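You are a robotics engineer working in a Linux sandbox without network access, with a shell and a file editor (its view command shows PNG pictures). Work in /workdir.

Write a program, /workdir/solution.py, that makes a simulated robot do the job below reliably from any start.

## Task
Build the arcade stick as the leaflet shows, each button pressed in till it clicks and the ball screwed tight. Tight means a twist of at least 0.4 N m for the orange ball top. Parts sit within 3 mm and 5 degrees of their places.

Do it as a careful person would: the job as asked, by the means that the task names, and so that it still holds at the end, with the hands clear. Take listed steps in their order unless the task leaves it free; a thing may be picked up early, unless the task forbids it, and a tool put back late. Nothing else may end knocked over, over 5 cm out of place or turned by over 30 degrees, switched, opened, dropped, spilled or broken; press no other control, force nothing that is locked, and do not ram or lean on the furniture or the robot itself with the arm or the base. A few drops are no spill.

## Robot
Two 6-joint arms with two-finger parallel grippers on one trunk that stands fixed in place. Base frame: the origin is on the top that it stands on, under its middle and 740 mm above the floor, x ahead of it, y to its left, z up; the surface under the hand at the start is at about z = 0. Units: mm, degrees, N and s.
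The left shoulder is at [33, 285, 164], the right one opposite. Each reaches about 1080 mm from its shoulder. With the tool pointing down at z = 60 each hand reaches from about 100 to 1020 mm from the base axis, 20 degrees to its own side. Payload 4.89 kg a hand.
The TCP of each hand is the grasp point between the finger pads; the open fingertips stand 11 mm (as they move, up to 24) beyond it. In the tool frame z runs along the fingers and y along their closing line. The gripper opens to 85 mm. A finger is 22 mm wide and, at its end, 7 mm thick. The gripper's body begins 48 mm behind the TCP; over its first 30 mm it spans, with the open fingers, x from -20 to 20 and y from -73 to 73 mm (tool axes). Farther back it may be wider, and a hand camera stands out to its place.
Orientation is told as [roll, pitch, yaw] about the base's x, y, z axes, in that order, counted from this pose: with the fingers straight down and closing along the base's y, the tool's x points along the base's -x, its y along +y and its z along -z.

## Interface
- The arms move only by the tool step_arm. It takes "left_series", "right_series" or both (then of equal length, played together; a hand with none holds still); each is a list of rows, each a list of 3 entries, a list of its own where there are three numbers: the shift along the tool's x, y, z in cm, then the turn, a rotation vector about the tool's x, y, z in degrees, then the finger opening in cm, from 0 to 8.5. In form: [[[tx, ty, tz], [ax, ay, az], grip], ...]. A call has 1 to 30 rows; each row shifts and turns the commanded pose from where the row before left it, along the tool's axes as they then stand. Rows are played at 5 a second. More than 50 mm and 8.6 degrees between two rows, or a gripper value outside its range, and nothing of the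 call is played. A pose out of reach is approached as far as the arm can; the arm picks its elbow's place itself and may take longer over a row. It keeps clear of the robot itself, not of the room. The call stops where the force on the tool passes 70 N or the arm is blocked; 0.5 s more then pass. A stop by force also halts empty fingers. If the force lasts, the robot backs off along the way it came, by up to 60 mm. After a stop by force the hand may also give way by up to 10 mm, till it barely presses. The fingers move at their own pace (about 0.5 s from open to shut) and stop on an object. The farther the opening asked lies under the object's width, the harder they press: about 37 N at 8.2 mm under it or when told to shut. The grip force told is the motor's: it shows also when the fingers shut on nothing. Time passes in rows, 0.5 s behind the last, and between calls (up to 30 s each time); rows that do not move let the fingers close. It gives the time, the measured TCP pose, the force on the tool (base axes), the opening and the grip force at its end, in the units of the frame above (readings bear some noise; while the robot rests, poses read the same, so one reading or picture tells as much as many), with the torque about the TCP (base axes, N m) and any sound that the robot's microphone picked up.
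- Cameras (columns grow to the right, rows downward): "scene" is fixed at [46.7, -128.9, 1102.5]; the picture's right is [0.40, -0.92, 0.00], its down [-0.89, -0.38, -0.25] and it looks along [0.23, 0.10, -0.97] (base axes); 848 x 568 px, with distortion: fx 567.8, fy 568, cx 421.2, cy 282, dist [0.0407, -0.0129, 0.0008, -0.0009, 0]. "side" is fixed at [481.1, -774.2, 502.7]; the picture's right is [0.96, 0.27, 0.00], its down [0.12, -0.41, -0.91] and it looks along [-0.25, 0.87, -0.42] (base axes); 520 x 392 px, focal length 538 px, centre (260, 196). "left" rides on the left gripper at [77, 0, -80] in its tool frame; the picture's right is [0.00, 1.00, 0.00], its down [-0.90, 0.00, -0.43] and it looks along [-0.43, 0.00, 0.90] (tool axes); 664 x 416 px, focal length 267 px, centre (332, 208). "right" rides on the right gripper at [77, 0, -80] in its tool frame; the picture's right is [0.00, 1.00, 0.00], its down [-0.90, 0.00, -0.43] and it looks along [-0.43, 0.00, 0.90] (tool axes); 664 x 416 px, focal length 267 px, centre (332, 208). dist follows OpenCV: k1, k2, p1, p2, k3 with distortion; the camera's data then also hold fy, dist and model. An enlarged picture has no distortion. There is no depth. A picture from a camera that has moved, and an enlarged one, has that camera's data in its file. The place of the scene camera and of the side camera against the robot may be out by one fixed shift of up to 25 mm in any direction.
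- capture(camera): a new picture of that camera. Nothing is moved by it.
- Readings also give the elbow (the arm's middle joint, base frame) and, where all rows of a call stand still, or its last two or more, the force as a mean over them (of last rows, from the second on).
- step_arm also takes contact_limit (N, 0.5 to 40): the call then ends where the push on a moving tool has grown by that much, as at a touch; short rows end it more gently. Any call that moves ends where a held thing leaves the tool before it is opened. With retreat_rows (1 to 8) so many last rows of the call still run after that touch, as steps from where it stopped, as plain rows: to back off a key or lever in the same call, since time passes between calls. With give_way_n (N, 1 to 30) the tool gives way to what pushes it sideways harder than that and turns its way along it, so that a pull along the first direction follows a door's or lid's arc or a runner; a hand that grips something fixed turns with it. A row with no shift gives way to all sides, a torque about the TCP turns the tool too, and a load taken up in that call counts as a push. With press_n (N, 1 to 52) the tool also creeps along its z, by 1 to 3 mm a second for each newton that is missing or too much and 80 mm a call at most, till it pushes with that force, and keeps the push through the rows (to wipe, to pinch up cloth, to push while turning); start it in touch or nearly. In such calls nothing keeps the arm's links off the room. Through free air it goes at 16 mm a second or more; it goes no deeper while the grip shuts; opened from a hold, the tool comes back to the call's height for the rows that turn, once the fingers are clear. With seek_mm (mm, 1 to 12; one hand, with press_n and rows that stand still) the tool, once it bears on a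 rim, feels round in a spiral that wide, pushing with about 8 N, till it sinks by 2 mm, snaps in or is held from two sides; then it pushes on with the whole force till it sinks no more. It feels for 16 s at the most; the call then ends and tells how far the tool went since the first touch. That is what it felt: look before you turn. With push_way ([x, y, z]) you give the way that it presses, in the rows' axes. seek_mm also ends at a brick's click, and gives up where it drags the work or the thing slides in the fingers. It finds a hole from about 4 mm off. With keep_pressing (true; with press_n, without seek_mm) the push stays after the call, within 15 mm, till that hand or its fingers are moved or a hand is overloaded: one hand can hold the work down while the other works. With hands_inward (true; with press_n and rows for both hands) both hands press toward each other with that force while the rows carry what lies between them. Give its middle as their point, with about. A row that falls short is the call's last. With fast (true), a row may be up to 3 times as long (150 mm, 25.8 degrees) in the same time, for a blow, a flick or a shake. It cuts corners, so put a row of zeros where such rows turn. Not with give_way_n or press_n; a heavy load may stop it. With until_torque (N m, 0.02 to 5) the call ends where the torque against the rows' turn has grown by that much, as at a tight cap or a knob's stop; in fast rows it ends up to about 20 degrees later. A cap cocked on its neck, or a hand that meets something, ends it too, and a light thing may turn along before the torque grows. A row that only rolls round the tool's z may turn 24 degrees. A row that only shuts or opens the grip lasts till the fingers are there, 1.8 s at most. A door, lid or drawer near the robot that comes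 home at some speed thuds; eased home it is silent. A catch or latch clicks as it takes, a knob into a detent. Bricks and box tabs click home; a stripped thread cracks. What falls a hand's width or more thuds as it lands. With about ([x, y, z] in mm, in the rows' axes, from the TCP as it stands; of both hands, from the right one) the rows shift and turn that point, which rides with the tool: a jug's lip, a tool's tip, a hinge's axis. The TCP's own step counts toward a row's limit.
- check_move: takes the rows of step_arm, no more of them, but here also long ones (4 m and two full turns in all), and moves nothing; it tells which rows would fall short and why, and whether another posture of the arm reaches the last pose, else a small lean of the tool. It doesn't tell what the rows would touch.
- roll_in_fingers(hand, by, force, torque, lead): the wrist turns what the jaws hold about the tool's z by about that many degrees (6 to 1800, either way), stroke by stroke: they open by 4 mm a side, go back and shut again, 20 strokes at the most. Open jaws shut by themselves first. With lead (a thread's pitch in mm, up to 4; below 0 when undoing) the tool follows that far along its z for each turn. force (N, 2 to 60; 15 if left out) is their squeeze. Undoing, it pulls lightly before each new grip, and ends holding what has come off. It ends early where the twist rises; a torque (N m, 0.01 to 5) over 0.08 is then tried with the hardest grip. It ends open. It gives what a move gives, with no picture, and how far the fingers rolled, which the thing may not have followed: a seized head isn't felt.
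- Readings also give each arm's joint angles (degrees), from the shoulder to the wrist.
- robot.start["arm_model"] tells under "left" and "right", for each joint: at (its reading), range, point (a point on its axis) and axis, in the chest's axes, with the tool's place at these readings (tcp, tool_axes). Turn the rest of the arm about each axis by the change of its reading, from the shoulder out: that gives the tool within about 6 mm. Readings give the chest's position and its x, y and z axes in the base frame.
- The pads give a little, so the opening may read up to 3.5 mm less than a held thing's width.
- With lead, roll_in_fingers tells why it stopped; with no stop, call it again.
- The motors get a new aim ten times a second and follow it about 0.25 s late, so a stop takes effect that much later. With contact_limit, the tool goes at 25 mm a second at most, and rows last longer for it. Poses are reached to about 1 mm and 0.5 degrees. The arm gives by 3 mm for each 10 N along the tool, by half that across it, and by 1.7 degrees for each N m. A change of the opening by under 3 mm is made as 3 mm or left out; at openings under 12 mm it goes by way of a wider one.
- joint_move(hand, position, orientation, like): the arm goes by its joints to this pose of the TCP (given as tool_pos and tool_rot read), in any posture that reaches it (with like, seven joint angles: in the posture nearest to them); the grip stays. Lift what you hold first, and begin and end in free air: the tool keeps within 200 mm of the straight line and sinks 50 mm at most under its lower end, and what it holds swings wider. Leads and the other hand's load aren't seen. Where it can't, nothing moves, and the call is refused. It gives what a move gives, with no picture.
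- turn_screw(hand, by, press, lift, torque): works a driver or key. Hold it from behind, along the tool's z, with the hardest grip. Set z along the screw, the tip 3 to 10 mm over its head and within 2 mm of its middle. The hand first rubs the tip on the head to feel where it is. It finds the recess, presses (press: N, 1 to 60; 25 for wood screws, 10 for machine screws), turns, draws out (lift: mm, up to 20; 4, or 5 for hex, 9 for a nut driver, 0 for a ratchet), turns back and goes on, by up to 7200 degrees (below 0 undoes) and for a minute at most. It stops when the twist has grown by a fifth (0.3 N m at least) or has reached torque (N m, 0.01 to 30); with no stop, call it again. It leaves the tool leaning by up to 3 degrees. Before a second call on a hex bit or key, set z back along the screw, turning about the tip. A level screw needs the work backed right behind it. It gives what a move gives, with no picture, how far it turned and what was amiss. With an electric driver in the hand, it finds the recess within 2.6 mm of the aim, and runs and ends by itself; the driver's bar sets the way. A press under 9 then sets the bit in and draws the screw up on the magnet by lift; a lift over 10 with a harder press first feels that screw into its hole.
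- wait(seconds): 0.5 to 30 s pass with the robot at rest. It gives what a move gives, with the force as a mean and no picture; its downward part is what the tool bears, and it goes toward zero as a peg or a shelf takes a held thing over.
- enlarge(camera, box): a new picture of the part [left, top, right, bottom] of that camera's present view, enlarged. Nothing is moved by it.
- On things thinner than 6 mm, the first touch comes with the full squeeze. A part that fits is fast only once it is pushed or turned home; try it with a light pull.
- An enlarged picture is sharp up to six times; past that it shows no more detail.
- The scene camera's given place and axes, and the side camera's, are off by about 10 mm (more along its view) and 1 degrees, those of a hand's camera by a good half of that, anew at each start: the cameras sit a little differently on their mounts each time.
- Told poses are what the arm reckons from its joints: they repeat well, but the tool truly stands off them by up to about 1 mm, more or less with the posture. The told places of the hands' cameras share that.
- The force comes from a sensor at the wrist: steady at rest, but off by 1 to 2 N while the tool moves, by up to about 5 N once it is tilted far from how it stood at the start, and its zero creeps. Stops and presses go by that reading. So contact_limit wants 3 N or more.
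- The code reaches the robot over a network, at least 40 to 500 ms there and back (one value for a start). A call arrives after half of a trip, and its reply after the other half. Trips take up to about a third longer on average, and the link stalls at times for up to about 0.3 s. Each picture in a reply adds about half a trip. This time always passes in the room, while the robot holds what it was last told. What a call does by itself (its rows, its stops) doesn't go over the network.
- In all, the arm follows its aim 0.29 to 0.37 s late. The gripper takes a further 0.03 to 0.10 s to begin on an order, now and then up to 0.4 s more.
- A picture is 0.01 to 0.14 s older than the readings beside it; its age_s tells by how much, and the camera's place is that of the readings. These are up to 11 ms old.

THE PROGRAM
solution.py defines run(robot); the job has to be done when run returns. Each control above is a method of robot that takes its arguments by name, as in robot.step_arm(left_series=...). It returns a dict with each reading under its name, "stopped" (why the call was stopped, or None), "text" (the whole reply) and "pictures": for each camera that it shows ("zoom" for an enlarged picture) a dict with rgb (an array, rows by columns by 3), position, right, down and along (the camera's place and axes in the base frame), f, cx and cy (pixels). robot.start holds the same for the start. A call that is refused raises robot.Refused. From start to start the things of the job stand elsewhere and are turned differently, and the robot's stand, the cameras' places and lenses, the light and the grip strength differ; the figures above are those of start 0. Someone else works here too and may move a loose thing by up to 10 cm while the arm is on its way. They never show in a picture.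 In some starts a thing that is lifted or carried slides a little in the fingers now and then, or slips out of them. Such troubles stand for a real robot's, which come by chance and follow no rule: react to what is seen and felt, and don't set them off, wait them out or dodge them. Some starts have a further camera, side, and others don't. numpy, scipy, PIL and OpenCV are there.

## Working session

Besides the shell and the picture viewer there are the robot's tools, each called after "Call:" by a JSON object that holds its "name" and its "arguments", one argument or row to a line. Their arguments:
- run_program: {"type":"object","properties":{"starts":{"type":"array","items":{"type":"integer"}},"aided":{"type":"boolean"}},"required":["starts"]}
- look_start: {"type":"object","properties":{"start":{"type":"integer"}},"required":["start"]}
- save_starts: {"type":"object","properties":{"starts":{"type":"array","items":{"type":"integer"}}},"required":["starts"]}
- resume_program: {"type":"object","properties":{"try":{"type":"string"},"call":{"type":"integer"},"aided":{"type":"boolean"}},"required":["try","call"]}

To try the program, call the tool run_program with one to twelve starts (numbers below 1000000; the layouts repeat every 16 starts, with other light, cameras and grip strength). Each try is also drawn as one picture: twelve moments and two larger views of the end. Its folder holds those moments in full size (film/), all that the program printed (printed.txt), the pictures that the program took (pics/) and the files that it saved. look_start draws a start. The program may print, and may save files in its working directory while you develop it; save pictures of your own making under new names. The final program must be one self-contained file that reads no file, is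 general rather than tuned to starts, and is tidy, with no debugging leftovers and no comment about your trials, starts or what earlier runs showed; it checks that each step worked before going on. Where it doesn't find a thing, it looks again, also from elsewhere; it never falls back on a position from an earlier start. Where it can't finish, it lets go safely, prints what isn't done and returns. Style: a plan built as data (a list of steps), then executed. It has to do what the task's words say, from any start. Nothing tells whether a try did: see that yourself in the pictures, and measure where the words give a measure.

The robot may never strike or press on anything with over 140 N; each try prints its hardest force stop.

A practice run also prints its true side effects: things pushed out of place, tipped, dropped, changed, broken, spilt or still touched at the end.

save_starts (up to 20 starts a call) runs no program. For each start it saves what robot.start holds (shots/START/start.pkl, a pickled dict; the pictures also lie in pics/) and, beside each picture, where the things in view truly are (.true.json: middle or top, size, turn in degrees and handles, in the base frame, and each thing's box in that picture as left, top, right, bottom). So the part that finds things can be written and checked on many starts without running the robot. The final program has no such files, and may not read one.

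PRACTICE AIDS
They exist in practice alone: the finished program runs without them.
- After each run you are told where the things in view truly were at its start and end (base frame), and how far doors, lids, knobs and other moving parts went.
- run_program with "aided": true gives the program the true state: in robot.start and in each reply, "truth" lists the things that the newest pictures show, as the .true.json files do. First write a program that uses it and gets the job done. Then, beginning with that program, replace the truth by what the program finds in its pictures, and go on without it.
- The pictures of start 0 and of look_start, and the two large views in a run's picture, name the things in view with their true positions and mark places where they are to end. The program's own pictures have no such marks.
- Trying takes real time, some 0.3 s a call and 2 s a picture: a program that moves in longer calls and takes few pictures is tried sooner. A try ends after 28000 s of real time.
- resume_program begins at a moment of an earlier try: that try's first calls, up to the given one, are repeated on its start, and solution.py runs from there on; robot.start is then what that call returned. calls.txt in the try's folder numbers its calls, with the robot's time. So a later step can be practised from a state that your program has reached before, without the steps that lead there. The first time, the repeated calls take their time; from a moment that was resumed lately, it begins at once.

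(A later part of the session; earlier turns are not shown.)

View /tmp/m0.png

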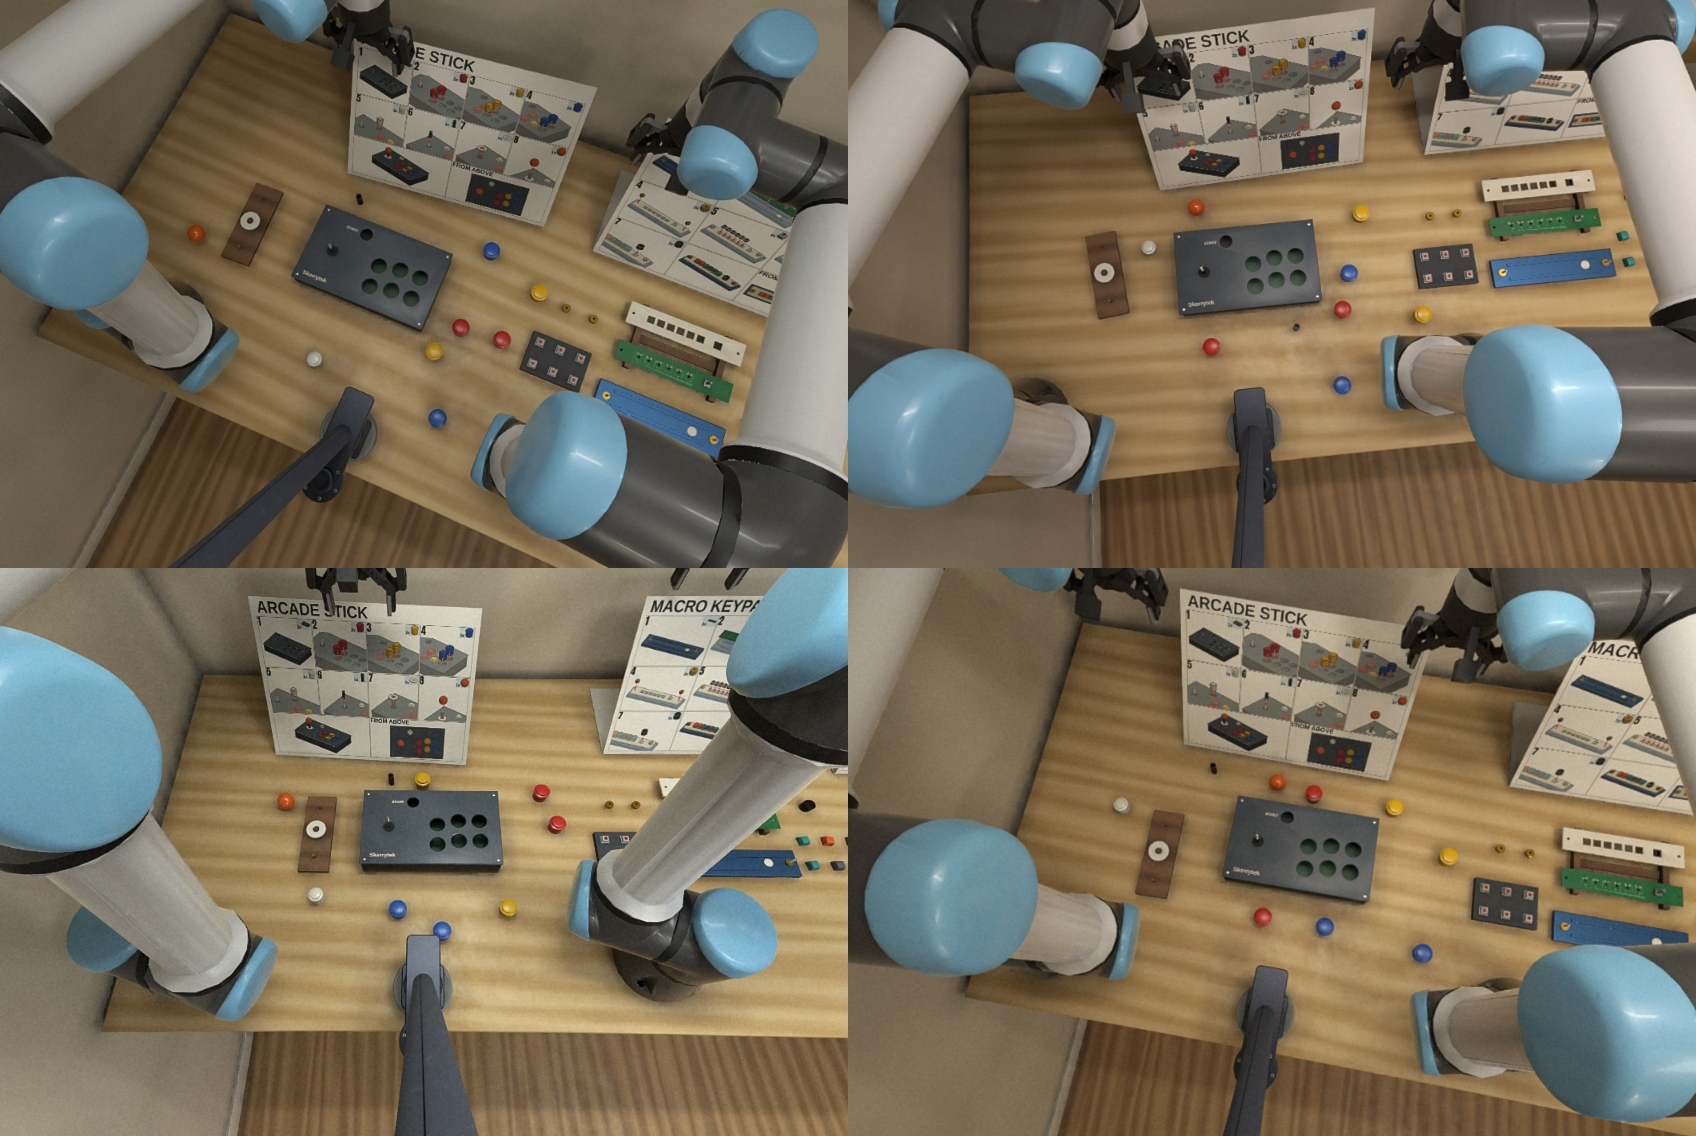

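View /tmp/m1.png

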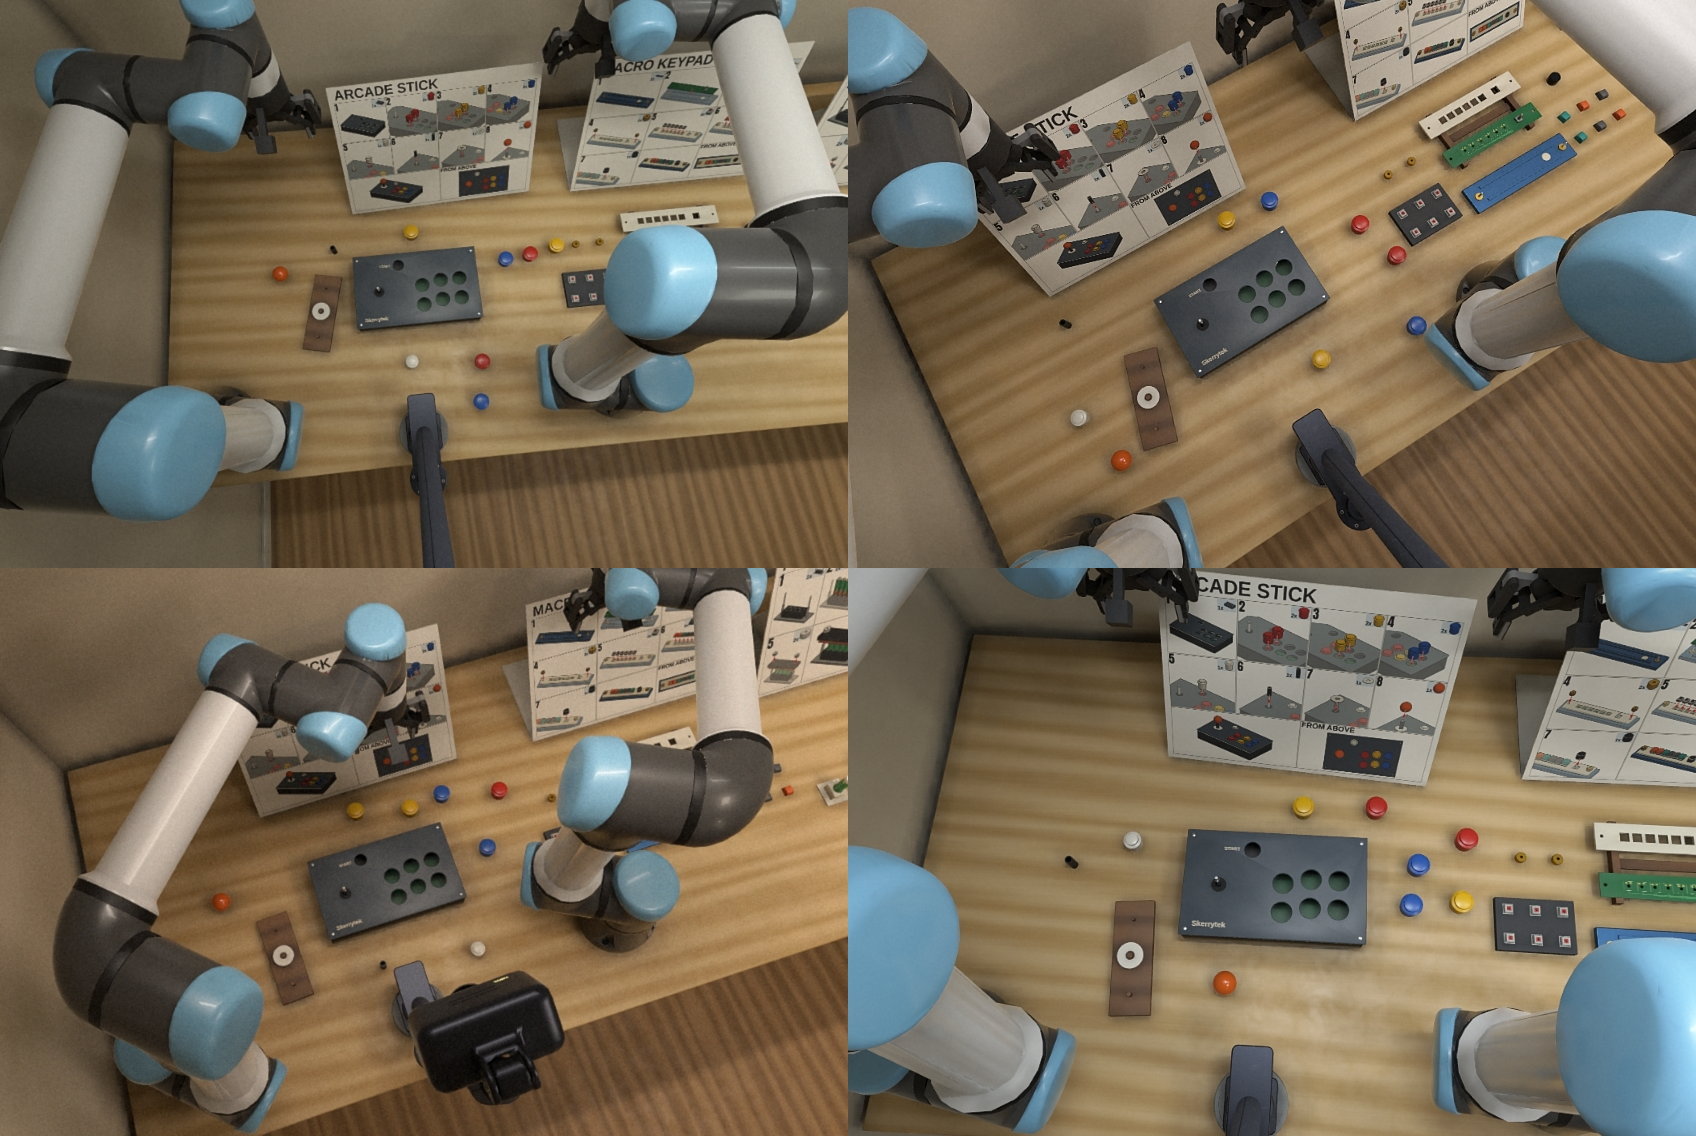

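View /tmp/m2.png

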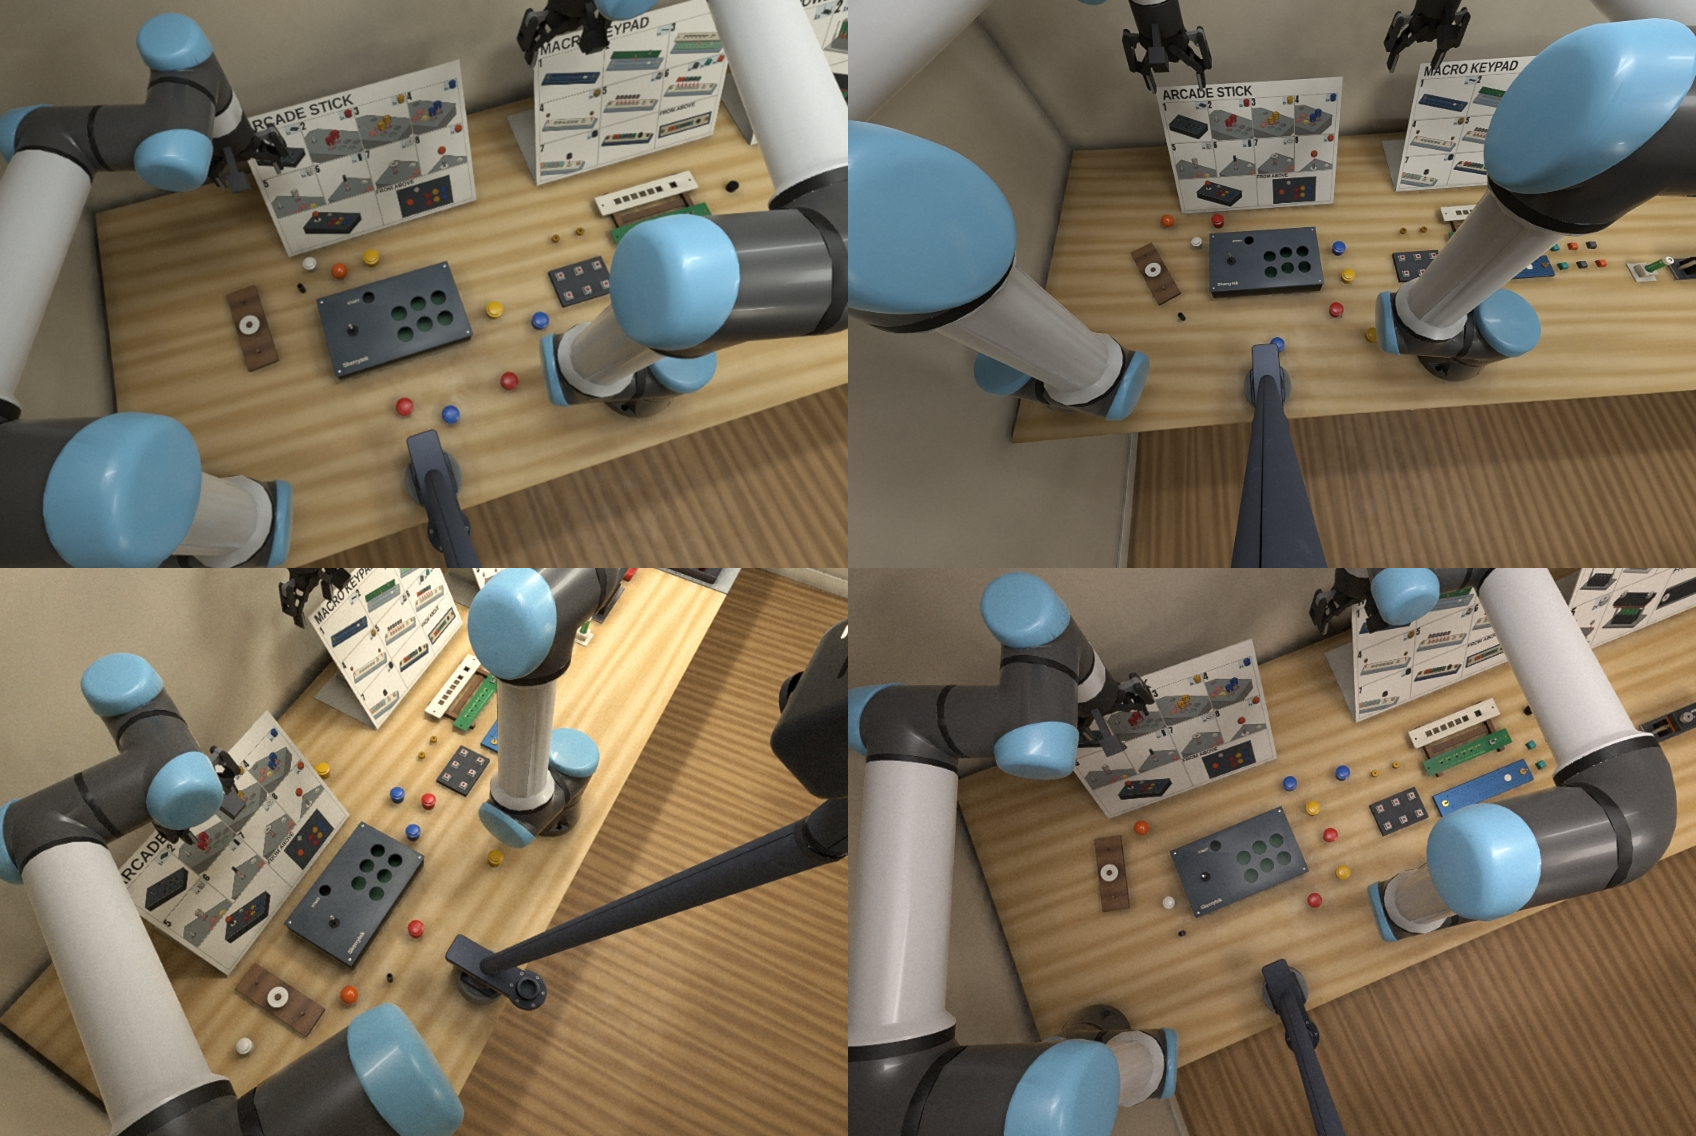

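View /tmp/m3.png

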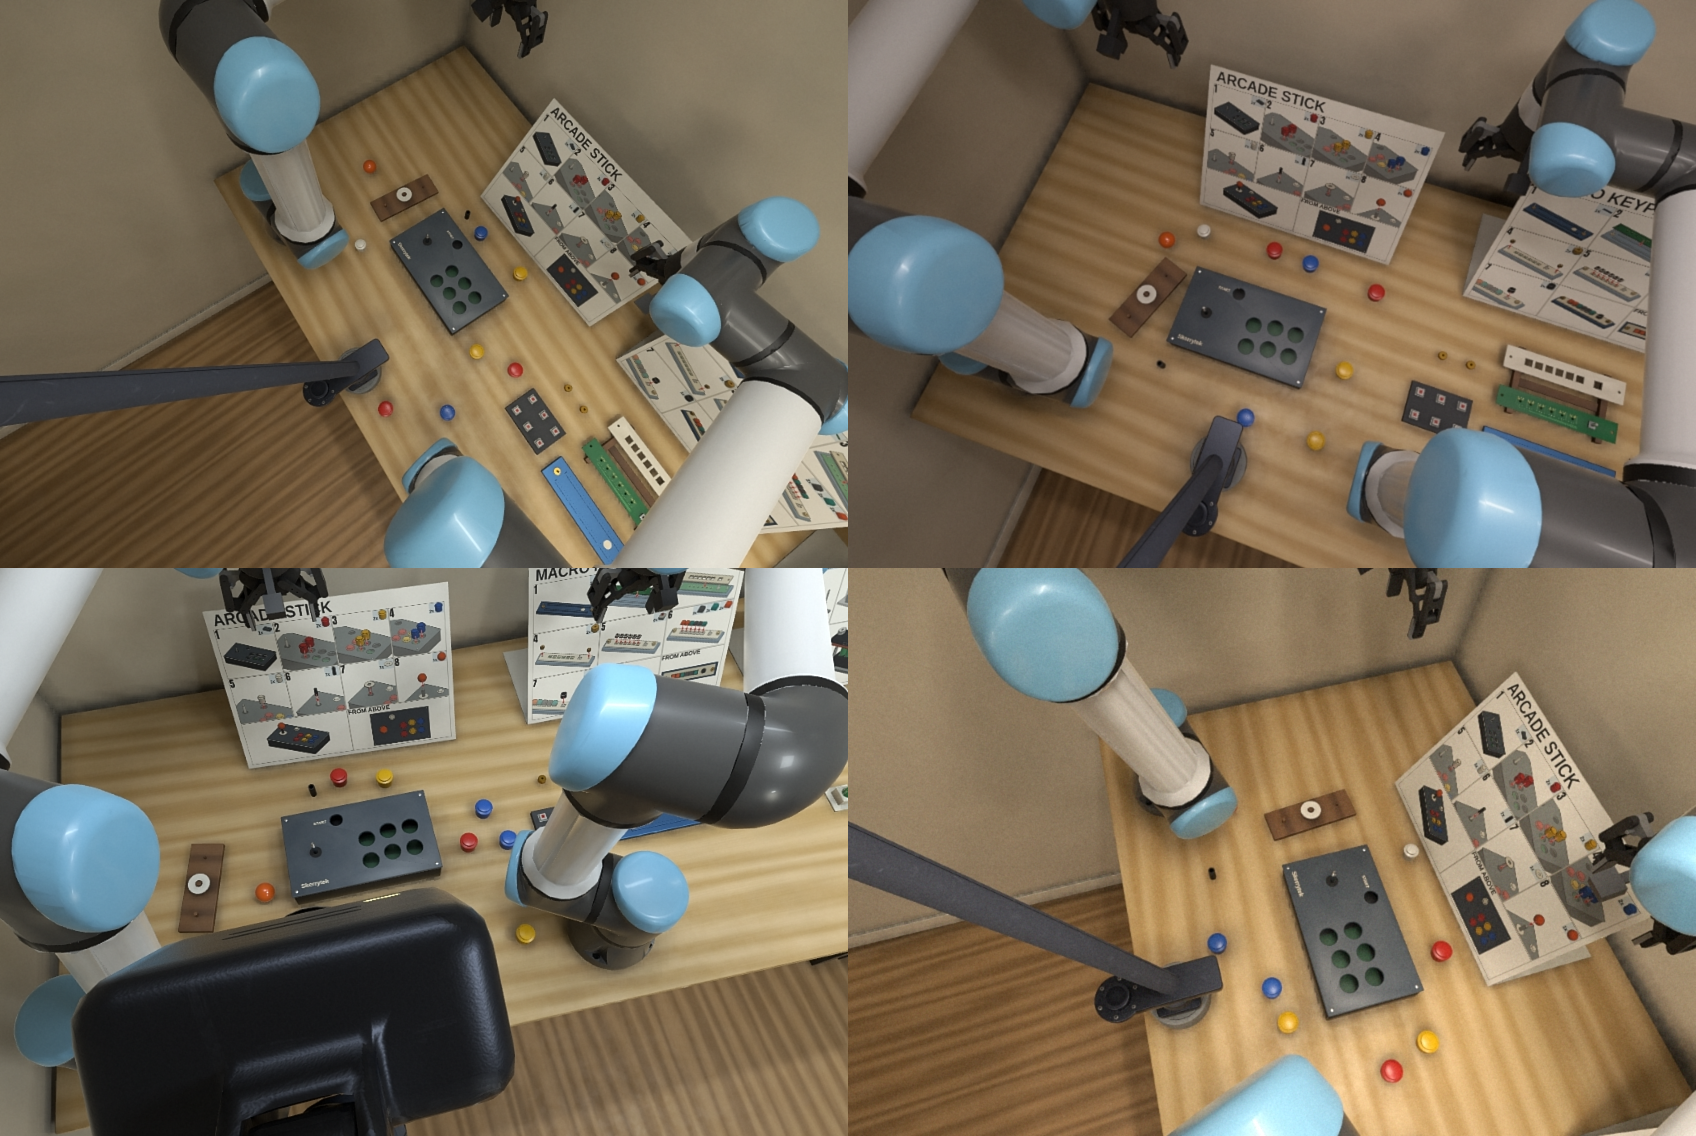

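```bash
cd /workdir; cat > solution.py <<'E'
import json
def run(robot):
    s=robot.start
    print(json.dumps(s.get('truth')))
    print([m for m in dir(robot) if not m.startswith('_')])
    for box in ([240,20,490,200],[245,45,370,125],[360,45,485,125],[245,105,370,200],[360,105,485,200]):
        r=robot.enlarge(camera='scene',box=box)
    print(r['text'], {k:(v if k!='rgb' else v.shape) for k,v in r['pictures']['zoom'].items()})
    r=robot.enlarge(camera='scene',box=[350,205,515,315])
    r=robot.enlarge(camera='scene',box=[270,205,380,345])
    print(json.dumps(r.get('truth')))
E
```

```text
(no output)
```

Call:
{"name": "run_program", "arguments": {
  "starts": [2],
  "aided": true
}}

```text
start 2: the program ran to its end; ended at 4 s after 7 calls; force stops 0; side effects: none; picture: runs/002_start2/film.png
truly, at the start (base frame, mm): lever sleeve middle [429.0, 69.0, 15.0], turned -94.0 degrees; dust washer middle [304.0, 214.0, 23.0], turned -90.0 degrees; small white button middle [167.0, 201.0, 15.0], turned 2.0 degrees; orange ball top middle [373.0, 285.0, 17.0], turned 143.0 degrees; red arcade button middle [323.0, -272.0, 15.0], turned 40.0 degrees; red arcade button middle [398.0, -248.0, 15.0], turned -109.0 degrees; yellow arcade button middle [146.0, -159.0, 15.0], turned -79.0 degrees; yellow arcade button middle [425.0, 2.0, 15.0], turned -112.0 degrees; blue arcade button middle [101.0, -35.0, 15.0], turned 179.0 degrees; blue arcade button middle [141.0, 47.0, 15.0], turned -142.0 degrees; arcade stick leaflet middle [583.0, 111.0, 133.0], turned -93.0 degrees; keypad leaflet middle [604.0, -610.0, 133.0], turned -90.0 degrees; switch plate middle [413.0, -610.0, 17.0], turned -90.0 degrees; brass nut middle [375.0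, -445.0, 6.0], turned -90.0 degrees; arcade stick case middle [300.0, -15.0, 46.0], turned -90.0 degrees; brass nut middle [375.0, -390.0, 6.0], turned -90.0 degrees
truly, at the end (base frame, mm): lever sleeve middle [429.0, 69.0, 15.0], turned -94.0 degrees; dust washer middle [304.0, 214.0, 23.0], turned -90.0 degrees; small white button middle [167.0, 201.0, 15.0], turned 2.0 degrees; orange ball top middle [373.0, 285.0, 17.0], turned 143.0 degrees; red arcade button middle [323.0, -272.0, 15.0], turned 40.0 degrees; red arcade button middle [398.0, -248.0, 15.0], turned -109.0 degrees; yellow arcade button middle [146.0, -159.0, 15.0], turned -79.0 degrees; yellow arcade button middle [425.0, 2.0, 15.0], turned -112.0 degrees; blue arcade button middle [101.0, -35.0, 15.0], turned 179.0 degrees; blue arcade button middle [141.0, 47.0, 15.0], turned -142.0 degrees; arcade stick leaflet middle [583.0, 111.0, 133.0], turned -93.0 degrees; keypad leaflet middle [604.0, -610.0, 133.0], turned -90.0 degrees; switch plate middle [413.0, -610.0, 17.0], turned -90.0 degrees; brass nut middle [375.0, -445.0, 6.0], turned -90.0 degrees; arcade stick case middle [300.0, -15.0, 46.0], turned -90.0 degrees; brass nut middle [375.0, -390.0, 6.0], turned -90.0 degrees
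8.037e+02]), 'right': array([ 0.006, -1.   ,  0.   ]), 'down': array([-0.9173, -0.0055, -0.3982]), 'along': array([ 0.3982,  0.0024, -0.9173]), 'f': 2613.3, 'cx': 416.0, 'cy': 1068.0, 'age_s': 0.085, 'rgb': (572, 848, 3)}
[{"name": "lever sleeve", "centre": [429.0, 69.0, 15.0], "size": [12.0, 12.0, 30.0], "yaw": -94.0, "tilt": 0, "foot_top_z": [0.0, 30.0]}, {"name": "dust washer", "centre": [304.0, 214.0, 23.0], "size": [38.0, 38.0, 2.0], "yaw": -90.0, "tilt": 0, "foot_top_z": [22.0, 24.0]}, {"name": "small white button", "centre": [167.0, 201.0, 15.0], "size": [27.0, 27.0, 30.0], "yaw": 2.0, "tilt": 0, "foot_top_z": [0.0, 30.0]}, {"name": "orange ball top", "centre": [373.0, 285.0, 17.0], "size": [35.0, 35.0, 33.0], "yaw": 143.0, "tilt": 0, "foot_top_z": [0.0, 33.0]}, {"name": "red arcade button", "centre": [323.0, -272.0, 15.0], "size": [33.0, 33.0, 30.0], "yaw": 40.0, "tilt": 0, "foot_top_z": [0.0, 30.0]}, {"name": "red arcade button", "centre": [398.0, -248.0, 15.0], "size": [33.0, 33.0, 30.0], "yaw": -109.0, "tilt": 0, "foot_top_z": [0.0, 30.0]}, {"name": "yellow arcade button", "centre": [146.0, -159.0, 15.0], "size": [33.0, 33.0, 30.0], "yaw": -79.0, "tilt": 0, "foot_top_z": [0.0, 30.0]}, {"name": "yellow arcade button", "centre": [425.0, 2.0, 15.0], "size": [33.0, 33.0, 30.0], "yaw": -112.0, "tilt": 0, "foot_top_z": [0.0, 30.0]}, {"name": "blue arcade button", "centre": [101.0, -35.0, 15.0], "size": [33.0, 33.0, 30.0], "yaw": 179.0, "tilt": 0, "foot_top_z": [0.0, 30.0]}, {"name": "blue arcade button", "centre": [141.0, 47.0, 15.0], "size": [33.0, 33.0, 30.0], "yaw": -142.0, "tilt": 0, "foot_top_z": [0.0, 30.0]}, {"name": "arcade stick leaflet", "centre": [583.0, 111.0, 133.0], "size": [420.0, 193.0, 265.0], "yaw": -93.0, "tilt": 0, "foot_top_z": [0.0, 265.0]}, {"name":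 "keypad leaflet", "centre": [604.0, -610.0, 133.0], "size": [420.0, 193.0, 265.0], "yaw": -90.0, "tilt": 0, "foot_top_z": [0.0, 265.0]}, {"name": "switch plate", "centre": [413.0, -610.0, 17.0], "size": [220.0, 44.0, 5.0], "yaw": -90.0, "tilt": 0, "foot_top_z": [14.0, 19.0]}, {"name": "brass nut", "centre": [375.0, -445.0, 6.0], "size": [16.0, 16.0, 12.0], "yaw": -90.0, "tilt": 0, "foot_top_z": [0.0, 12.0]}, {"name": "arcade stick case", "centre": [300.0, -15.0, 46.0], "size": [270.0, 160.0, 91.0], "yaw": -90.0, "tilt": 0, "foot_top_z": [0.0, 91.0]}, {"name": "brass nut", "centre": [375.0, -390.0, 6.0], "size": [16.0, 16.0, 12.0], "yaw": -90.0, "tilt": 0, "foot_top_z": [0.0, 12.0]}]
```

```bash
cd /workdir; ls -R runs/002_start2; cat runs/002_start2/calls.txt; cut -c1-600 runs/002_start2/printed.txt | head -30
```

```text
runs/002_start2:
calls.txt
film
film.png
pics
printed.txt
solution.py

runs/002_start2/film:
00_0s.png
01_0s.png
02_0s.png
03_0s.png
04_0s.png
05_0s.png
06_4s.png
07_4s.png
08_4s.png
09_4s.png
10_4s.png
11_4s.png

runs/002_start2/pics:
000_left.json
000_left.png
000_right.json
000_right.png
000_scene.json
000_scene.png
000_side.json
000_side.png
001_zoom.json
001_zoom.png
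002_zoom.json
002_zoom.png
003_zoom.json
003_zoom.png
004_zoom.json
004_zoom.png
005_zoom.json
005_zoom.png
006_zoom.json
006_zoom.png
007_zoom.json
007_zoom.png
1 0.2 s enlarge
2 0.8 s enlarge
3 1.3 s enlarge
4 1.9 s enlarge
5 2.4 s enlarge
6 2.9 s enlarge
7 3.5 s enlarge
[{"name": "lever sleeve", "centre": [429.0, 69.0, 15.0], "size": [12.0, 12.0, 30.0], "yaw": -94.0, "tilt": 0, "foot_top_z": [0.0, 30.0]}, {"name": "dust washer", "centre": [304.0, 214.0, 23.0], "size": [38.0, 38.0, 2.0], "yaw": -90.0, "tilt": 0, "foot_top_z": [22.0, 24.0]}, {"name": "small white button", "centre": [167.0, 201.0, 15.0], "size": [27.0, 27.0, 30.0], "yaw": 2.0, "tilt": 0, "foot_top_z": [0.0, 30.0]}, {"name": "orange ball top", "centre": [373.0, 285.0, 17.0], "size": [35.0, 35.0, 33.0], "yaw": 143.0, "tilt": 0, "foot_top_z": [0.0, 33.0]}, {"name": "red arcade button", "centre": [3
['Refused', 'start']
6.07 times; it has an f, cx and cy of its own {'position': array([-8.520e+01,  5.000e-01,  8.037e+02]), 'right': array([ 0.006, -1.   ,  0.   ]), 'down': array([-0.9173, -0.0055, -0.3982]), 'along': array([ 0.3982,  0.0024, -0.9173]), 'f': 2613.3, 'cx': 416.0, 'cy': 1068.0, 'age_s': 0.085, 'rgb': (572, 848, 3)}
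[{"name": "lever sleeve", "centre": [429.0, 69.0, 15.0], "size": [12.0, 12.0, 30.0], "yaw": -94.0, "tilt": 0, "foot_top_z": [0.0, 30.0]}, {"name": "dust washer", "centre": [304.0, 214.0, 23.0], "size": [38.0, 38.0, 2.0], "yaw": -90.0, "tilt": 0, "foot_top_z": [22.0, 24.0]}, {"name": "small white button", "centre": [167.0, 201.0, 15.0], "size": [27.0, 27.0, 30.0], "yaw": 2.0, "tilt": 0, "foot_top_z": [0.0, 30.0]}, {"name": "orange ball top", "centre": [373.0, 285.0, 17.0], "size": [35.0, 35.0, 33.0], "yaw": 143.0, "tilt": 0, "foot_top_z": [0.0, 33.0]}, {"name": "red arcade button", "centre": [3
```

View /workdir/runs/002_start2/film.png

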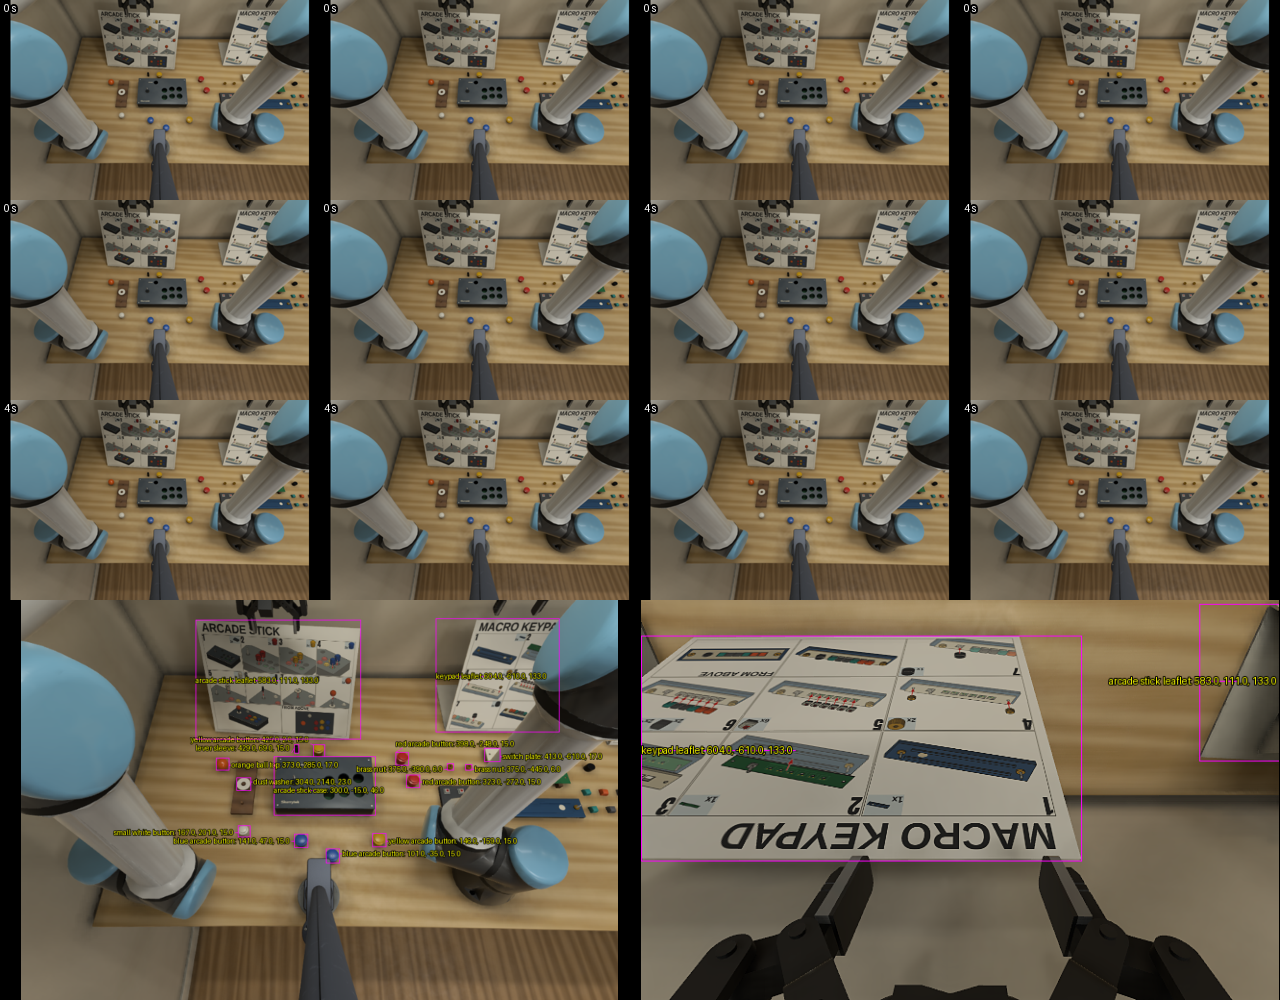

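```bash
cd /workdir; python3 -c "
from PIL import Image
W=Image.new('RGB',(1696,1200))
for i in range(4):
    W.paste(Image.open(f'runs/002_start2/pics/00{i+2}_zoom.png'),((i%2)*848,(i//2)*560))
W.save('/tmp/a.png')
"
```

```text
(no output)
```

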